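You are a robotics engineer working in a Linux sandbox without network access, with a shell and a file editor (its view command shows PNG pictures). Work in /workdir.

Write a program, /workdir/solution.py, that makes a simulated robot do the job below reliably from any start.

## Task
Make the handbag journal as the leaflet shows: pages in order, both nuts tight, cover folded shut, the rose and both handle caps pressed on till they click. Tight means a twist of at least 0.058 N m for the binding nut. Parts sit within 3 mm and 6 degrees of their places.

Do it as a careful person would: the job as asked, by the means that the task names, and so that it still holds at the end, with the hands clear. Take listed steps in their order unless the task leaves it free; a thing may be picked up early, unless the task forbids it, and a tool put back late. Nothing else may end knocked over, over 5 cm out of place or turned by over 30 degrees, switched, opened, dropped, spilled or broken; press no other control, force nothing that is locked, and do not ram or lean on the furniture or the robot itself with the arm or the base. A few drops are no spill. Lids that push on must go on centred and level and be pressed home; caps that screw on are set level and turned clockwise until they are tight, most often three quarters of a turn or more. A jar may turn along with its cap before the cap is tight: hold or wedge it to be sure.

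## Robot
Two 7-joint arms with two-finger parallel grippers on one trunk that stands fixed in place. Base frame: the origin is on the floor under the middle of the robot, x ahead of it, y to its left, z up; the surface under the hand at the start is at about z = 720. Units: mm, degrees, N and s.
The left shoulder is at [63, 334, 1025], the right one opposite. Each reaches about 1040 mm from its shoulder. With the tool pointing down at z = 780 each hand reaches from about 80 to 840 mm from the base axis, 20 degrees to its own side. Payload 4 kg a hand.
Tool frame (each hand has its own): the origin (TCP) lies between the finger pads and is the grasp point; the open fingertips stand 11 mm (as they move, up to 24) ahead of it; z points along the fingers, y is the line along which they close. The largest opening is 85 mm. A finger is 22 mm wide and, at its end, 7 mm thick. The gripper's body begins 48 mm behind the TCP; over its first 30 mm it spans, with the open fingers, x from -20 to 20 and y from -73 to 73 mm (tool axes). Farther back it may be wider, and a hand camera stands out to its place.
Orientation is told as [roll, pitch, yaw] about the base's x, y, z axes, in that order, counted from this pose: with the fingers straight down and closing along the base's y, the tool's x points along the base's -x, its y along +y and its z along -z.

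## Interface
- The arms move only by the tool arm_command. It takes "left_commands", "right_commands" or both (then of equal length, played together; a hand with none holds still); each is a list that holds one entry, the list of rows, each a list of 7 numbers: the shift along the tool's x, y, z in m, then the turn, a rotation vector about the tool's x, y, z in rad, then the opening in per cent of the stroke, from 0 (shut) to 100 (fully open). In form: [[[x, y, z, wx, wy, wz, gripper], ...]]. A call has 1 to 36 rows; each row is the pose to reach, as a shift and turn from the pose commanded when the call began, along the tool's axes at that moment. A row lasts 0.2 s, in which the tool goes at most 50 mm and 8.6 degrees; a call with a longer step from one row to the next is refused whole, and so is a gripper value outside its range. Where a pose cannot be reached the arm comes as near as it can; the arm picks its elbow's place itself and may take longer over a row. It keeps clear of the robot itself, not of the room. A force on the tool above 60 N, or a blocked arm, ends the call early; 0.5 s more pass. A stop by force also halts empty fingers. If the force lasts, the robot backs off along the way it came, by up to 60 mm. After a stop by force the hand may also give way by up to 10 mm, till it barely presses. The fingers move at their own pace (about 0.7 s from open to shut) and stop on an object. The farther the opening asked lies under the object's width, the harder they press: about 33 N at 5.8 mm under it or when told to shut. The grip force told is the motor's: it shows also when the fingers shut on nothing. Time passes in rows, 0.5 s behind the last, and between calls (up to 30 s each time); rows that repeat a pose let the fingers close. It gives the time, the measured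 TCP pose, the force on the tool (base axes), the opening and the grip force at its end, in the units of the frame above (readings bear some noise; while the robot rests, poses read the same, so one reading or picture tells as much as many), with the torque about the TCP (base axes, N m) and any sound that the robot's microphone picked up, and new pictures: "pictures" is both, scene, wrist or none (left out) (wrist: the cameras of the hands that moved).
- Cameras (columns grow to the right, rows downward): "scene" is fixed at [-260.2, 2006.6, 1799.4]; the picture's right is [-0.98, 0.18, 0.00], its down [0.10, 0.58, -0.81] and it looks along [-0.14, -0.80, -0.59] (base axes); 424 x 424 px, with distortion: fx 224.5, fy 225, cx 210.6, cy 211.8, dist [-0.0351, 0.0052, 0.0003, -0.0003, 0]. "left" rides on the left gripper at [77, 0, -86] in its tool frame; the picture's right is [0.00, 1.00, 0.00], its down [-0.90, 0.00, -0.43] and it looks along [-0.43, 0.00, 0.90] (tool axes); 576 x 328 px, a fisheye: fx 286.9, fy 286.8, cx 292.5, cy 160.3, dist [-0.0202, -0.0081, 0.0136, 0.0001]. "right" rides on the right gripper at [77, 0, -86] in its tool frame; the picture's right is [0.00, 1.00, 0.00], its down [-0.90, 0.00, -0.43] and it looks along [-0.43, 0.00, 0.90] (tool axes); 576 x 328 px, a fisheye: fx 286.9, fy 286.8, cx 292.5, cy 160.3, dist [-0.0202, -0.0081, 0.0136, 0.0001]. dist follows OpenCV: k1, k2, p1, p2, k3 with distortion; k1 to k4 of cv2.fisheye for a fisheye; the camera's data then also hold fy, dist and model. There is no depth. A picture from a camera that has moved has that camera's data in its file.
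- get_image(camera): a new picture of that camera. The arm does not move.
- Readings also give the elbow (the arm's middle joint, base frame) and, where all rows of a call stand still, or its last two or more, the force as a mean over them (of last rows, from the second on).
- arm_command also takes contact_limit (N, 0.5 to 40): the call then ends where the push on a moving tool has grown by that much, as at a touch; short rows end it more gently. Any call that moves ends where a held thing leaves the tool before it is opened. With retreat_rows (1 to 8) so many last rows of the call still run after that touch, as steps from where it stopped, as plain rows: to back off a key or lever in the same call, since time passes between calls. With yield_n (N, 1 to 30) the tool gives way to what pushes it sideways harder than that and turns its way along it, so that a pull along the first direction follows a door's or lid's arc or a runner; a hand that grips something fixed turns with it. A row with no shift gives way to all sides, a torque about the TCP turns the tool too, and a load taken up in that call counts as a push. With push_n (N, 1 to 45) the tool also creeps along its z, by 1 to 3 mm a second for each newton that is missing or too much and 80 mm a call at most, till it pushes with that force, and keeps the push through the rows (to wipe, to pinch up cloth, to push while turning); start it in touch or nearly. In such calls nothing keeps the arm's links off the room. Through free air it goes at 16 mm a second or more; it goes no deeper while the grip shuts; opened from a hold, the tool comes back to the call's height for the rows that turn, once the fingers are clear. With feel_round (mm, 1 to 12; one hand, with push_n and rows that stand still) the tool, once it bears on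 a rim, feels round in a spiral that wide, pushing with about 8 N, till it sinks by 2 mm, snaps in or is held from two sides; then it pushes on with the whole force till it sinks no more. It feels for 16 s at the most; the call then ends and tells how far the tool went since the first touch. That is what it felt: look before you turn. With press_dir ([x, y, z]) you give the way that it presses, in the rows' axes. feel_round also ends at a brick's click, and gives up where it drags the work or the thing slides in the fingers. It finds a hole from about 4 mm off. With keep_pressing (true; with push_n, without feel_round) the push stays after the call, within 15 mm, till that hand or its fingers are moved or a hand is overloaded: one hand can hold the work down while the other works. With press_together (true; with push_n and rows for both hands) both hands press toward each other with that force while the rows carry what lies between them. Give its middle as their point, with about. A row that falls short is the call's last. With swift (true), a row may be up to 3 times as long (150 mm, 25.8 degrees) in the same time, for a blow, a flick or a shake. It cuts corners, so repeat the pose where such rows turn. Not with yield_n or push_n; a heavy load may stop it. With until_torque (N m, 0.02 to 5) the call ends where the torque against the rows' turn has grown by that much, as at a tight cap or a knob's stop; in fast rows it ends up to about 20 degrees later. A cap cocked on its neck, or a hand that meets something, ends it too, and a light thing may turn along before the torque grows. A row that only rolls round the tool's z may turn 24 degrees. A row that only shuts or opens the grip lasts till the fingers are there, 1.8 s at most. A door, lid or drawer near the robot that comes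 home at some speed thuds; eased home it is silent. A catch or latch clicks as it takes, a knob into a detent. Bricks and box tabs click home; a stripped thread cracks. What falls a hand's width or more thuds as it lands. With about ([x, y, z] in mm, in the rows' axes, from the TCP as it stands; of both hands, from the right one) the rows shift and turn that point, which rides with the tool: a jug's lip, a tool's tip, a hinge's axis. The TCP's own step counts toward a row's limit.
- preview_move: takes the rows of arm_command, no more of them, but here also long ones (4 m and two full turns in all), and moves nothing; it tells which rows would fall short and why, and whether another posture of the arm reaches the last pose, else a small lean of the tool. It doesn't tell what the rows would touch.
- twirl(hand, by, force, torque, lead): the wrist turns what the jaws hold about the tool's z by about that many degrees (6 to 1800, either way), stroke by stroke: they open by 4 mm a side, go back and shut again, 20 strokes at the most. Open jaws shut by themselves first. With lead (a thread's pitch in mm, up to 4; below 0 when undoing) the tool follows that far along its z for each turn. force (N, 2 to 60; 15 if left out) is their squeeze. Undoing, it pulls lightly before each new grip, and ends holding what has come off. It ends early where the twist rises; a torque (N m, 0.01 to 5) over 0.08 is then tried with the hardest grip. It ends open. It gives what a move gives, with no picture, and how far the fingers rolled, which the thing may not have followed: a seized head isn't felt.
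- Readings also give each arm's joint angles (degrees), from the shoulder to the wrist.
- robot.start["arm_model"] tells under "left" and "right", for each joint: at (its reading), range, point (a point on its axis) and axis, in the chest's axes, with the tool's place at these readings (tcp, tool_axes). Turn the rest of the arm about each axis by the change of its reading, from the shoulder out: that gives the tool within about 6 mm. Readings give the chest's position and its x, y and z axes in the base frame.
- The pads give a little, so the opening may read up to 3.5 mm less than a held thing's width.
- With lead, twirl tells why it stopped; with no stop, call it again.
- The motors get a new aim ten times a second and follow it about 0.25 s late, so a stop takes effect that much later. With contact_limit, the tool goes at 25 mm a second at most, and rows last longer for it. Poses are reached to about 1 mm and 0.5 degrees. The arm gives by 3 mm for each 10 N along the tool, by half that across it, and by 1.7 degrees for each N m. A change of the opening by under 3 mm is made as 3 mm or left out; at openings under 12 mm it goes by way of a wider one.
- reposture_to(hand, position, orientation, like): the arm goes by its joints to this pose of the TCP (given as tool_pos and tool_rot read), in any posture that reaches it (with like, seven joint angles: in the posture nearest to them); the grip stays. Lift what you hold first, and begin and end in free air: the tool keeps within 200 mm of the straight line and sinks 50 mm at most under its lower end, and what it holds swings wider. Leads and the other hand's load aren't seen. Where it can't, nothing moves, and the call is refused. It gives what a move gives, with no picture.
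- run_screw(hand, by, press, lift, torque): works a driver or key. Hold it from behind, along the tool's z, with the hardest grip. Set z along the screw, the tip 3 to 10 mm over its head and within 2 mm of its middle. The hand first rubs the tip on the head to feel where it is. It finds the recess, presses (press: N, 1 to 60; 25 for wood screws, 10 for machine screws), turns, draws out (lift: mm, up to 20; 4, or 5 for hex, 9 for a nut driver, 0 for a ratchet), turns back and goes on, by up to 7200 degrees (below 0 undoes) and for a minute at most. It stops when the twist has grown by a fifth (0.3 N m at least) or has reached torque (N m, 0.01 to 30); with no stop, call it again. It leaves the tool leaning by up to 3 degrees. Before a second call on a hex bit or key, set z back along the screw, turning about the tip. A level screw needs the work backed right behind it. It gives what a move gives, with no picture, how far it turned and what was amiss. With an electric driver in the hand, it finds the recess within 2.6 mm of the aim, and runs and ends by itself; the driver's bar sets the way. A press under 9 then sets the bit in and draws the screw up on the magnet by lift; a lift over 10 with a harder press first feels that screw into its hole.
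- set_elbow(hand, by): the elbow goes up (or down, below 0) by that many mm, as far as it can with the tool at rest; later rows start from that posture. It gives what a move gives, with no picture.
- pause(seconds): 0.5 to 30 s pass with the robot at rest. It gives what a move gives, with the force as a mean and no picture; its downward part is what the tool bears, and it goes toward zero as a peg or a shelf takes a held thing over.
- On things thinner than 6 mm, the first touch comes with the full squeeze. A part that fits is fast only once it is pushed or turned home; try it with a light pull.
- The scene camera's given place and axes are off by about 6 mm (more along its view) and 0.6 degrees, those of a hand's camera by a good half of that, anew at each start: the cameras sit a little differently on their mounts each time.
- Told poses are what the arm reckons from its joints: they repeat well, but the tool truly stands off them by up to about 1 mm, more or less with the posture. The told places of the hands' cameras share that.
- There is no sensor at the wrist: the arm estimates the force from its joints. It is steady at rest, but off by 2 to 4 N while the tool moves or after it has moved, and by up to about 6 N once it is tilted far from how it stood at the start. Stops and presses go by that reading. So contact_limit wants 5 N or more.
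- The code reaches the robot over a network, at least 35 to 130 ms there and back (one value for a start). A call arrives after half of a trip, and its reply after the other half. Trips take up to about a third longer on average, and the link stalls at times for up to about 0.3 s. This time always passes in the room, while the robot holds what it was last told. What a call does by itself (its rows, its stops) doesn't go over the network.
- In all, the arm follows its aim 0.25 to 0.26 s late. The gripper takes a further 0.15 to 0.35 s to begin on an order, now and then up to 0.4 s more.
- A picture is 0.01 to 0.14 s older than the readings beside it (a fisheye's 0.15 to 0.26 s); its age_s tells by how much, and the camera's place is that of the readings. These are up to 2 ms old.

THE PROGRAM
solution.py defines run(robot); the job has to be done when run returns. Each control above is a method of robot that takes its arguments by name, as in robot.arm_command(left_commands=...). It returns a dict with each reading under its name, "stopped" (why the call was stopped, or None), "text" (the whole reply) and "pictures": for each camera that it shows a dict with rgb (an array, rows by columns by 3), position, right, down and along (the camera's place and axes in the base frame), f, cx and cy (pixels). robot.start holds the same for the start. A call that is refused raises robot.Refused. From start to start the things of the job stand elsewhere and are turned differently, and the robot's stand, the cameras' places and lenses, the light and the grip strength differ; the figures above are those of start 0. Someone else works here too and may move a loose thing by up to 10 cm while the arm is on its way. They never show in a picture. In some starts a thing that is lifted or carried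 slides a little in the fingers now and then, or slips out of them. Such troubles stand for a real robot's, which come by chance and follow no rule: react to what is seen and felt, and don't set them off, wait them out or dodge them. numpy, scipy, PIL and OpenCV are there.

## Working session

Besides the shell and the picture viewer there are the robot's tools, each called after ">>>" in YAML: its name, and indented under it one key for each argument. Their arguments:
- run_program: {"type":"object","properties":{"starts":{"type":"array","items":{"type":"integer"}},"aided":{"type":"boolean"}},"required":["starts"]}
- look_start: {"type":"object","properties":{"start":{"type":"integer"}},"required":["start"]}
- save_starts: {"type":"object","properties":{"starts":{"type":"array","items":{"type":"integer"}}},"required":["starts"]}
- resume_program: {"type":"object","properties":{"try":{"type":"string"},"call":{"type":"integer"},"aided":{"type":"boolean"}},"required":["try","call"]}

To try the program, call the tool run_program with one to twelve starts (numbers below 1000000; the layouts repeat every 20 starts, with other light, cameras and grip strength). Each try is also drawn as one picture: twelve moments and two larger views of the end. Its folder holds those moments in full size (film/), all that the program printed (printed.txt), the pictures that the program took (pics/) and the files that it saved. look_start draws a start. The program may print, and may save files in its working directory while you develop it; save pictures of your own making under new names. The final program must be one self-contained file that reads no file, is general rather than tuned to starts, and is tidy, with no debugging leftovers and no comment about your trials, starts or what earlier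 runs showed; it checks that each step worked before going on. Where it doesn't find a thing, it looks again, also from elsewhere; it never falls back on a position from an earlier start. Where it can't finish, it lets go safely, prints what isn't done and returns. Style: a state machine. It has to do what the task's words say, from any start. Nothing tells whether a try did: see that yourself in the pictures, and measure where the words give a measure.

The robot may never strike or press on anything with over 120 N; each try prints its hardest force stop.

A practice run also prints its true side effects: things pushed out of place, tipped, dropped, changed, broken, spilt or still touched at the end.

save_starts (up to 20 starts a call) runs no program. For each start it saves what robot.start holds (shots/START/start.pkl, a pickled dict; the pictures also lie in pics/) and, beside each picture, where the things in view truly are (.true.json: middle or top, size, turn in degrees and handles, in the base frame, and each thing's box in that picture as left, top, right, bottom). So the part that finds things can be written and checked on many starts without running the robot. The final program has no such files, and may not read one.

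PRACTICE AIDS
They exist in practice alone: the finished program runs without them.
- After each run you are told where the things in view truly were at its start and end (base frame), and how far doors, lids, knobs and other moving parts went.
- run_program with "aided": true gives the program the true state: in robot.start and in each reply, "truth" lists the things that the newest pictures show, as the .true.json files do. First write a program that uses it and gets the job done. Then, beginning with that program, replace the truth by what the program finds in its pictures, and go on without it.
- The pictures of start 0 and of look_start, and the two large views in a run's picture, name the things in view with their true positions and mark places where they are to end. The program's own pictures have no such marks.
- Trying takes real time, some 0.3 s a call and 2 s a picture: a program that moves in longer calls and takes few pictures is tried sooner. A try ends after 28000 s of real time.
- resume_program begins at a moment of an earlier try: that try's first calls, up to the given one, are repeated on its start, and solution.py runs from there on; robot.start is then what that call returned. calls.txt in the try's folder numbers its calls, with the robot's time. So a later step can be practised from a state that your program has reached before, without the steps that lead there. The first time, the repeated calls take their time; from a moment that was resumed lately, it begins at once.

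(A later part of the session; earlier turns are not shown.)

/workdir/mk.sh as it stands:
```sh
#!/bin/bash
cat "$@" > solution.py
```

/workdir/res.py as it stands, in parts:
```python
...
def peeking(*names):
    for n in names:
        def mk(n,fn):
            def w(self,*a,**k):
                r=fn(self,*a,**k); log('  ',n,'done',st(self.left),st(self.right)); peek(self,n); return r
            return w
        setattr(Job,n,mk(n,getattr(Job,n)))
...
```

```bash
cd /workdir && cat src/e1_edges.py src/e3_handle.py
```

```text
# ---------------------------------------------------------------- outlines
# An outline is an array of points, each with its edge's direction, in a thing's own frame.
# A shape is a function that gives the outline as it is seen from an eye point in that frame.

def segment(a, b, step=3.0):
    points = np.linspace(a, b, max(2, int(norm(np.subtract(b, a)) / step)))
    return np.stack([points, np.tile(unit(np.subtract(b, a)), (len(points), 1))], 1)


def circle(centre, radius, count=20):
    return np.array([(centre + radius * toward(angle), toward(angle + 90))
                     for angle in np.arange(count) * 360 / count])


def rectangle(length, width, corner=5.0, step=3.0):
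    x, y = length / 2, width / 2
    return np.concatenate([segment((side * x, corner - y, 0), (side * x, y - corner, 0), step) for side in (1, -1)]
                          + [segment((corner - x, side * y, 0), (x - corner, side * y, 0), step) for side in (1, -1)])


def silhouette(points, eye, count):
    """The outline of the convex body that some points span."""
    local = (points - eye) @ turn(swing(UP, unit(points.mean(0) - eye + 1e-6)))
    image = np.float32(local[:, :2] / local[:, 2:] * 1000)
    hull = cv2.convexHull(image, returnPoints=False).ravel()
    hull = np.r_[hull, hull[0]]
    run = np.r_[0, np.cumsum(np.linalg.norm(np.diff(image[hull], axis=0), axis=1))]
    ends = [np.stack([np.interp((np.arange(count) + part) / count * run[-1], run, axis)
                      for axis in points[hull].T], 1) for part in (0.3, 0.7)]
    return np.stack([(ends[0] + ends[1]) / 2, unit(ends[1] - ends[0])], 1)


def turned_shape(profile, creases):
    """The shape of a round part from its profile (radius, height) and the creases on it.

    A crease is a circle's radius and height, then the elevations of the normals on its two sides.
    """
    body = np.concatenate([circle(UP * z, radius, 48)[:, 0] for radius, z in profile])
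    rings = np.concatenate([circle(UP * z, radius) for radius, z, *_ in creases])
    slopes = np.radians(np.repeat([crease[2:] for crease in creases], 20, axis=0))[..., None]
    normals = np.cross(rings[:, 1], UP)[:, None] * np.cos(slopes) + UP * np.sin(slopes)

    def shape(eye):
        return np.concatenate([silhouette(body, eye, 40), rings[(normals @ unit(eye) > 0.15).all(1)]])

    return shape


def outline_of(shape, placed, view):
    return shape(apply(inverse(placed), view.position))


def edge_marks(view, placed, outline, reach):
    """For the points of an outline, the nearest strong step of colour across it.

    Gives which points are in sight, which have such a step, its pixel and the pixel direction across it.
    """
    points = apply(placed, outline[:, 0])
    pixels = view.pixel(points)
    along = unit(view.pixel(points + 0.3 * outline[:, 1] @ placed[:3, :3].T) - pixels)
    across = along[:, ::-1] * [1, -1]
    reach = max(1.2, reach * view.focal[0] / norm(points.mean(0) - view.position))
    offsets = np.arange(-reach - 1.5, reach + 1.6, 0.3)
    colours, seen = view.read(pixels[:, None] + across[:, None] * offsets[:, None])
    step = np.linalg.norm(ndimage.gaussian_filter1d(colours, 2.0, axis=1, order=1), axis=2) / 0.3
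    crests = step * (step == ndimage.maximum_filter1d(step, 3, axis=1))
    best = np.argmax((crests * np.exp(-(offsets / reach) ** 2))[:, 4:-4], axis=1) + 4
    rows = np.arange(len(step))
    found = pixels + across * (offsets[best] + 0.3 * vertex(*(step[rows, best + k] for k in (-1, 0, 1))))[:, None]
    seen = seen[:, 3:-3].all(1)
    return seen, seen & (crests[rows, best] > 3), found, across


def fit_edges(views, placed, shape, sigma, reaches):
    """Fits a shape to the pictures; gives its pose and the share of its outline that meets an edge."""
    for reach in reaches:
        outlines = [outline_of(shape, placed, view) for view in views]
        marks = [edge_marks(view, placed, outline, reach) for view, outline in zip(views, outlines)]

        def errors(guess):
            return np.concatenate([((view.pixel(apply(guess, outline[:, 0])) - pixels) * across).sum(1)[valid]
                                   for view, outline, (_, valid, pixels, across) in zip(views, outlines, marks)])

        if len(errors(placed)) < 8:
            return placed, 0.0
        placed = adjust(placed, errors, sigma)
    return placed, float((abs(errors(placed)) < 1.0).sum() / sum(mark[0].sum() for mark in marks))


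def edge_scores(view, guess, shape, reach, step, turns=(0.0,)):
    """How well a shape meets edges at each level shift from a guess and each turn about the upright."""
    outline = outline_of(shape, guess, view)
    centre, height = guess[:3, 3], apply(guess, outline[:, 0]).mean(0)
    points, ahead = (view.on_plane(view.pixel(apply(guess, outline[:, 0] + k * outline[:, 1])), height) - centre
                     for k in (0, 0.3))
    across = np.degrees(np.arctan2(*(ahead - points).T[1::-1])) + 90
    far = int(reach / step)
    size = step * (np.ceil(np.linalg.norm(points[:, :2], axis=1).max() / step) + far + 1)
    colours, seen = view.sample(plane_grid(-size, size, -size, size, step) + [*centre[:2], height[2]])
    along_x, along_y = np.gradient(blur(colours, 0.8), axis=(0, 1))
    slopes = [np.linalg.norm(along_x * c + along_y * s, axis=2) for c, s, _ in map(toward, range(0, 180, 15))]
    edges = [np.where(seen, (slopes[k] - slopes[k - 6]) / (slopes[k] + slopes[k - 6] + 6), 0.1) for k in range(12)]
    scores = np.zeros((len(turns), 2 * far + 1, 2 * far + 1), np.float32)
    for score, angle in zip(scores, turns):
        cells = np.round((points @ turn(UP * angle).T + size) / step).astype(int) - far
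        for (i, j, _), k in zip(cells, np.round((across + angle) / 15).astype(int) % 12):
            score += edges[k][i:i + 2 * far + 1, j:j + 2 * far + 1]
    return scores / len(points)


def shifted(guess, scores, cell, step, turns=(0.0,)):
    """The pose that a cell of edge_scores stands for."""
    shift = (vec(cell[1], cell[2], 0) - vec(1, 1, 0) * (scores.shape[1] // 2)) * step
    return pose(guess[:3, 3] + shift, turn(UP * turns[cell[0]]) @ guess[:3, :3])


def locate(views, guess, shape, reach, step=0.5, turns=(0.0,)):
    """The pose near a guess at which a shape meets edges best, and its score."""
    scores = np.mean([edge_scores(view, guess, shape, reach, step, turns) for view in views], 0)
    return shifted(guess, scores, np.unravel_index(scores.argmax(), scores.shape), step, turns), float(scores.max())


# ---------------------------------------------------------------- finding the pages

PAGE_EDGE = rectangle(PAGE_WIDTH, PAGE_LENGTH)
PAGE_RINGS = np.concatenate([circle(hole, PAGE_HOLE_RADIUS) for hole in PAGE_HOLES])
PAGE_OUTLINE = np.concatenate([PAGE_EDGE, PAGE_RINGS])


def fit_page(view, page, sigma=ON_LEVEL, reach=6.0):
    """A page's pose near a guess, or None."""
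    page, _ = locate([view], page, lambda eye: PAGE_OUTLINE, reach, 0.5, np.arange(-reach, reach + 0.1, 0.75))
    page, met = fit_edges([view], page, lambda eye: PAGE_OUTLINE, sigma, (1.2, 0.8, 0.8))
    return page if met > 0.55 else None


def spot_pages(view):
    """What looks like a page anywhere in a picture: (quality, pose, colour of the binding strip) for each."""
    turns, centre = np.arange(0, 180, 3.0), flat((*view.position[:2], PAGE_Z))
    scores = edge_scores(view, centre, lambda eye: PAGE_EDGE, view.position[2] - PAGE_Z, 2.0, turns)
    pages = []
    for i, j in peaks(scores.max(0), 5, 0.3)[:25]:
        guess = shifted(centre, scores, (scores[:, i, j].argmax(), i, j), 2.0, turns)
        guess, met = fit_edges([view], guess, lambda eye: PAGE_EDGE, (30, 30, 8, 0, 0, 30), (2.5, 1.5, 1.0))
        ends = locate([view], guess, lambda eye: PAGE_EDGE[abs(PAGE_EDGE[:, 1, 0]) > 0.5], 1.0, 1.0)[1]
        for page in (guess, guess @ flat((0, 0, 0), 180)):
            holes = locate([view], page, lambda eye: PAGE_RINGS, 1.5)[1]
            colours, seen = view.sample(apply(page, plane_grid(13, 24, -26, 26, 1)))
            if min(holes, ends, met) > 0.42 and seen.all():
                pages.append((holes + ends + met, page, colours.mean((0, 1))))
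    return pages


def distinct(finds, spacing):
    """The best of (quality, pose, ...) finds that lie closer together than a spacing."""
    kept = []
    for find in sorted(finds, key=lambda find: -find[0]):
        if all(norm((find[1] - other[1])[:2, 3]) > spacing for other in kept):
            kept.append(find)
    return kept


def name_pages(finds, names):
    """Gives each name the page whose colour suits it."""
    chromas = np.array([colour / colour.sum() for _, _, colour in finds])
    wanted = np.array([np.divide(PAGE_COLOURS[name], sum(PAGE_COLOURS[name])) for name in names])
    rows, columns = linear_sum_assignment(((wanted[:, None] - chromas) ** 2).sum(2))
    return {names[row]: finds[column][1] for row, column in zip(rows, columns)}

# ---------------------------------------------------------------- finding the handle and the folded bag

def bead_at(run):
    """A bead's centre and the way along the string, at a distance from the handle's apex."""
    angle = np.clip(np.degrees(run / HANDLE_RADIUS), -90, 90)
    along = toward(90 - angle)
    return (vec(-HANDLE_LEG, 0, 0) + HANDLE_RADIUS * toward(180 - angle)
            + along * (run - np.radians(angle) * HANDLE_RADIUS), along)


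BEADS = np.array([bead_at(BEAD_PITCH * (k + 0.5)) for k in range(-14, 14)])
BLUE_BEADS = BEADS[abs(np.arange(-14, 14) + 0.5) % 3 == 0.5, 0]
HANDLE_MIDDLE = vec(-45, 0, 0)
HANDLE_ENDS = (vec(0, HANDLE_RADIUS, 0), vec(0, -HANDLE_RADIUS, 0))
EYELET_SHAPE = turned_shape([(7.8, -3), (7.8, 3)], [(7.8, 3, 0, 90), (3, 3, 90, 90)])


def copies(shape, places):
    """The shape of several like things that stand at some places."""
    return lambda eye: np.concatenate([shape(eye - place) + [place, 0 * UP] for place in places])


def handle_shape(eye):
    sight = unit(BEADS[:, 0] - eye)
    across = unit(np.cross(sight, BEADS[:, 1]))
    along = np.cross(across, sight)
    rims = [np.stack([BEADS[:, 0] + BEAD_RADIUS * (c * across + s * along), c * along - s * across], 1)
            for c, s, _ in map(toward, (-40, 0, 40, 140, 180, 220))]
    return np.concatenate([copies(EYELET_SHAPE, HANDLE_ENDS)(eye), *rims])


def spot_handle(view, hidden):
    """The handle's rough pose anywhere in a picture, by its blue beads, and how well it matches."""
    cells = plane_grid(-90, 90, -90, 90, 1.5) + HANDLE_MIDDLE
    beads = np.exp(-(np.linalg.norm(cells[:, :, None] - BLUE_BEADS, axis=3).min(2) / 3.5) ** 2)
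    grid, colours, seen = view.overhead(BLOCK_Z + 2, 1.5)
    blue = np.minimum(standout(-warmth(colours), 1.7, 4.5, 7, 1) / 0.05, 1) * (seen & ~hidden(grid))
    middle, score = best_match(np.maximum(blue, 0), grid, beads / beads.sum(), np.arange(0, 360, 2.0))
    return middle @ pose(-HANDLE_MIDDLE), score


def bead_marks(view, handle):
    """The blue beads that a picture shows near their expected places, and their pixels."""
    places, found = [], []
    for bead in BLUE_BEADS[abs(BLUE_BEADS[:, 1]) > BEAD_PITCH]:
        grid = apply(handle, bead) + plane_grid(-18, 18, -18, 18, 1)
        colours, seen = view.sample(grid)
        blue = np.pad(standout(-warmth(colours), 3, 7, 10, 1)[9:-9, 9:-9], 9)
        cell = np.unravel_index(blue.argmax(), blue.shape)
        if blue[cell] > 0.015 and seen[12:-12, 12:-12].all():
            places.append(bead)
            found.append(grid[cell])
    return np.reshape(places, (-1, 3)), view.pixel(np.reshape(found, (-1, 3)))


def fit_handle(views, guess, sigma=ANY_WAY):
    """The handle's pose near a guess, or None."""
    handle = guess
    for _ in range(2):
        marks = [(view, *bead_marks(view, handle)) for view in views]
        if sum(len(places) for _, places, _ in marks) > 1:
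            handle = adjust(handle, lambda placed: 0.5 * mark_errors(marks, placed), sigma)
    handle, met = max((fit_edges(views, start, handle_shape, sigma, (2, 1.5, 1, 0.8)) for start in (guess, handle)),
                      key=lambda fit: fit[1])
    return handle if met > 0.7 and locate(views, handle, handle_shape, 0.5)[1] > 0.18 else None


def mirrored(edges, step):
    """An outline of straight edges and their mirror images on the other side of the cover."""
    return np.concatenate([segment(*np.multiply(edge, (1, side, 1)), step) for edge in edges for side in (1, -1)])


def flap_edges(sag):
    """The shut flap's outline; sag is the slope at which a finger presses it down."""
    edges = (((-51.7, 1), (-51.7, 48)), ((-49, 49.9), (-3, 47.2)), ((6.4, 2), (6.4, 36)))
    return mirrored([[(u, v, 27.8 - sag * (u - STRIP_HINGE)) for u, v in edge] for edge in edges], 2.0)


def panel_edges(sag):
    return np.concatenate([flap_edges(sag), mirrored([((47, 75.9, 25.8), (-40, 52.8, 25.8 - 87 * sag))], 3.0)])


SAG = 0.12
PRESSED_FLAP = np.concatenate([flap_edges(SAG), circle(CLASP_POST + UP * (28.4 - 29 * SAG), 8.2, 60)])
EAR_EDGES = mirrored((((-20.3, 66.3, 0), (-23.2, 75.5, 0)), ((-25, 76.5, 0), (-42, 76.5, 0)),
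                      ((-43.6, 75.5, 0), (-44.7, 64.3, 0))), 1.0)
PIN_SHAPE = turned_shape([(2.5, 6), (2.5, PIN_HEIGHT - 2.5), (1.4, PIN_HEIGHT)], [(1.4, PIN_HEIGHT, 90, 90)])
ROSE_SHAPE = copies(ROSE.shape, [CLASP_POST + UP * ROSE_HOME])


def ear_shape(eye):
    return np.concatenate([EAR_EDGES, copies(PIN_SHAPE, EAR_PINS)(eye)[::2]])


def fit_bag(view, bag, clasped, reach):
    """The folded bag's pose near a guess, or None; till the rose is on, a finger presses it shut.

    The panels give its direction. As they have some play, its place comes from the rose or the ears.
    """
    panels, anchor = (panel_edges(0), ROSE_SHAPE) if clasped else (panel_edges(SAG), ear_shape)
    bag, _ = locate([view], bag, lambda eye: panels, reach, reach / 24, np.linspace(-1, 1, 41) * min(reach / 2, 30))
    bag, _ = fit_edges([view], bag, lambda eye: panels, ON_LEVEL, (3, 1.5, 1.0))
    if locate([view], bag, lambda eye: panels, 0.5)[1] < 0.3:
        return None
    bag, _ = locate([view], bag, anchor, 3, 0.25)
    bag, met = fit_edges([view], bag, anchor, (3, 3, 0, 0, 0, 1), (0.7,))
    return bag if met > 0.5 else None
```

```bash
cd /workdir && cat > opt.py <<'EOF'

import os
START=int(os.getcwd().split('start')[-1].split('_')[0])
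if START in (11,18): SKIP=("SET_NUTS","TIGHTEN_NUTS")
LIMIT={"FOLD_FRONT":2,"FOLD_FLAP":3,"CHECK":1}
peeking('close_panel')
EOF
grep -n "on_cover(.*,.*,.*)" src/*.py | grep -v "def " | head -20; ./mk.sh src/[a-z]*.py tr.py res.py opt.py; nproc; free -g; rm -rf src_ctx7; cp -r src src_ctx7; cat fake.py lg.sh rl.py
```

```text
src/g_bench.py:100:            view = arm.look(self.on_cover(arm, point)[:3, 3], height + rise, yaws, aside)
src/g_bench.py:116:                      if gap(find[1], self.on_cover(arm, (PAGE_SEAT, 0, 0)))[0] > 12]
src/g_bench.py:296:        return [(cost + arm.awkward(self.on_cover(arm) @ place @ hold), place, hold) for cost, place, hold in ways]
src/g_bench.py:374:        return (self.on_cover(arm, (u, v, z)) @ pose((0, 0, 0), tool(90, (0, arm.side * lean, 0)))
src/g_bench.py:379:        return apply(inverse(self.on_cover(arm)) @ arm.pose, (0, -4 * arm.side, finger_reach(0)))
src/h_job.py:108:        seat = self.on_cover(arm, (PAGE_SEAT, 0, level))
src/h_job.py:126:        seat = self.on_cover(arm, (PAGE_SEAT, 0, level))
src/h_job.py:136:        seat = self.on_cover(self.left, (PAGE_SEAT, 0, level))
src/h_job.py:144:        return height_on_post(view, NUT, self.on_cover(arm, BINDING_POSTS[post])[:3, 3], np.arange(12, 25, 0.25))
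src/h_job.py:177:            upright = self.on_cover(arm, BINDING_POSTS[post] + UP * foot) @ NUT.hold(0, 0)
src/h_job.py:240:        if locate([arm.view()], self.on_cover(arm), lambda eye: PRESSED_FLAP, 8, 0.5, (-2, 0, 2))[1] < 0.25:
2
               total        used        free      shared  buff/cache   available
Mem:               3           0           3           0           0           3
Swap:              0           0           0
from rl import *
exec(''.join(open(f).read() for f in sorted(glob.glob('/workdir/src/[f-h]*.py'))))
class R0:
    def __init__(s,n): s.start=pickle.load(open(f'shots/{n%20}/start.pkl','rb'))
    class Refused(Exception): pass
def job_at(run,n):
    r=Run(run); d=r.snap(n); j=Job(R0(int(run.split('start')[1].split('_')[0])))
    for k,v in d.items():
        if k in('left','right'): getattr(j,k).__dict__.update(v)
        elif k=='leads': j.leads={kk:v[kk.name] for kk in (NUT,ROSE,CAP)}
        else: setattr(j,k,v)
    return r,j
#!/bin/bash
# lg.sh run from to
awk -v a=$2 -v b=$3 '{n=substr($1,2)+0} n>=a && n<=b' runs/$1/log.txt | grep -v " pick \| foot " | sed -e 's/ q \[.*//' -e 's/-> None (/(/' -e 's/\], /] /g' -e 's/, /,/g' -e 's/  */ /g' | cut -c1-${4:-200}
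from dev import *
import pickle
class Run:
    def __init__(s,name):
        s.dir=f'runs/{name}'; d=pickle.load(open(s.dir+'/snaps.pkl','rb')); s.snaps=d['snaps']; s.pics={}
        fs=glob.glob(s.dir+'/pics/*t.png'); ps=np.array([json.load(open(f[:-4]+'.json'))['position'] for f in fs]); ns=np.array([int(f.split('/')[-1].split('_')[0]) for f in fs])
        for n,h,c,w,*pos in d['pics']:
            s.pics[n]=(fs[np.argmin(np.linalg.norm(ps-pos[0],axis=1)+abs(ns-n)*1e-5)],c,w,*pos[1:])
    def __call__(s,n): return load(*s.pics[n])
    def snap(s,n): return pickle.loads(s.snaps[max(k for k in s.snaps if k<=n)][1])
def crop(v,point,*sets,r=40,scale=5):
    c=v.pixel(point).round().astype(int); c=np.clip(c,[r,r],[576-r,328-r])
    return overlay(v,*sets,scale=scale,crop=(c[0]-r,c[1]-r,c[0]+r,c[1]+r))
def ol(v,shape,p): return apply(p,outline_of(shape,p,v)[:,0])
```

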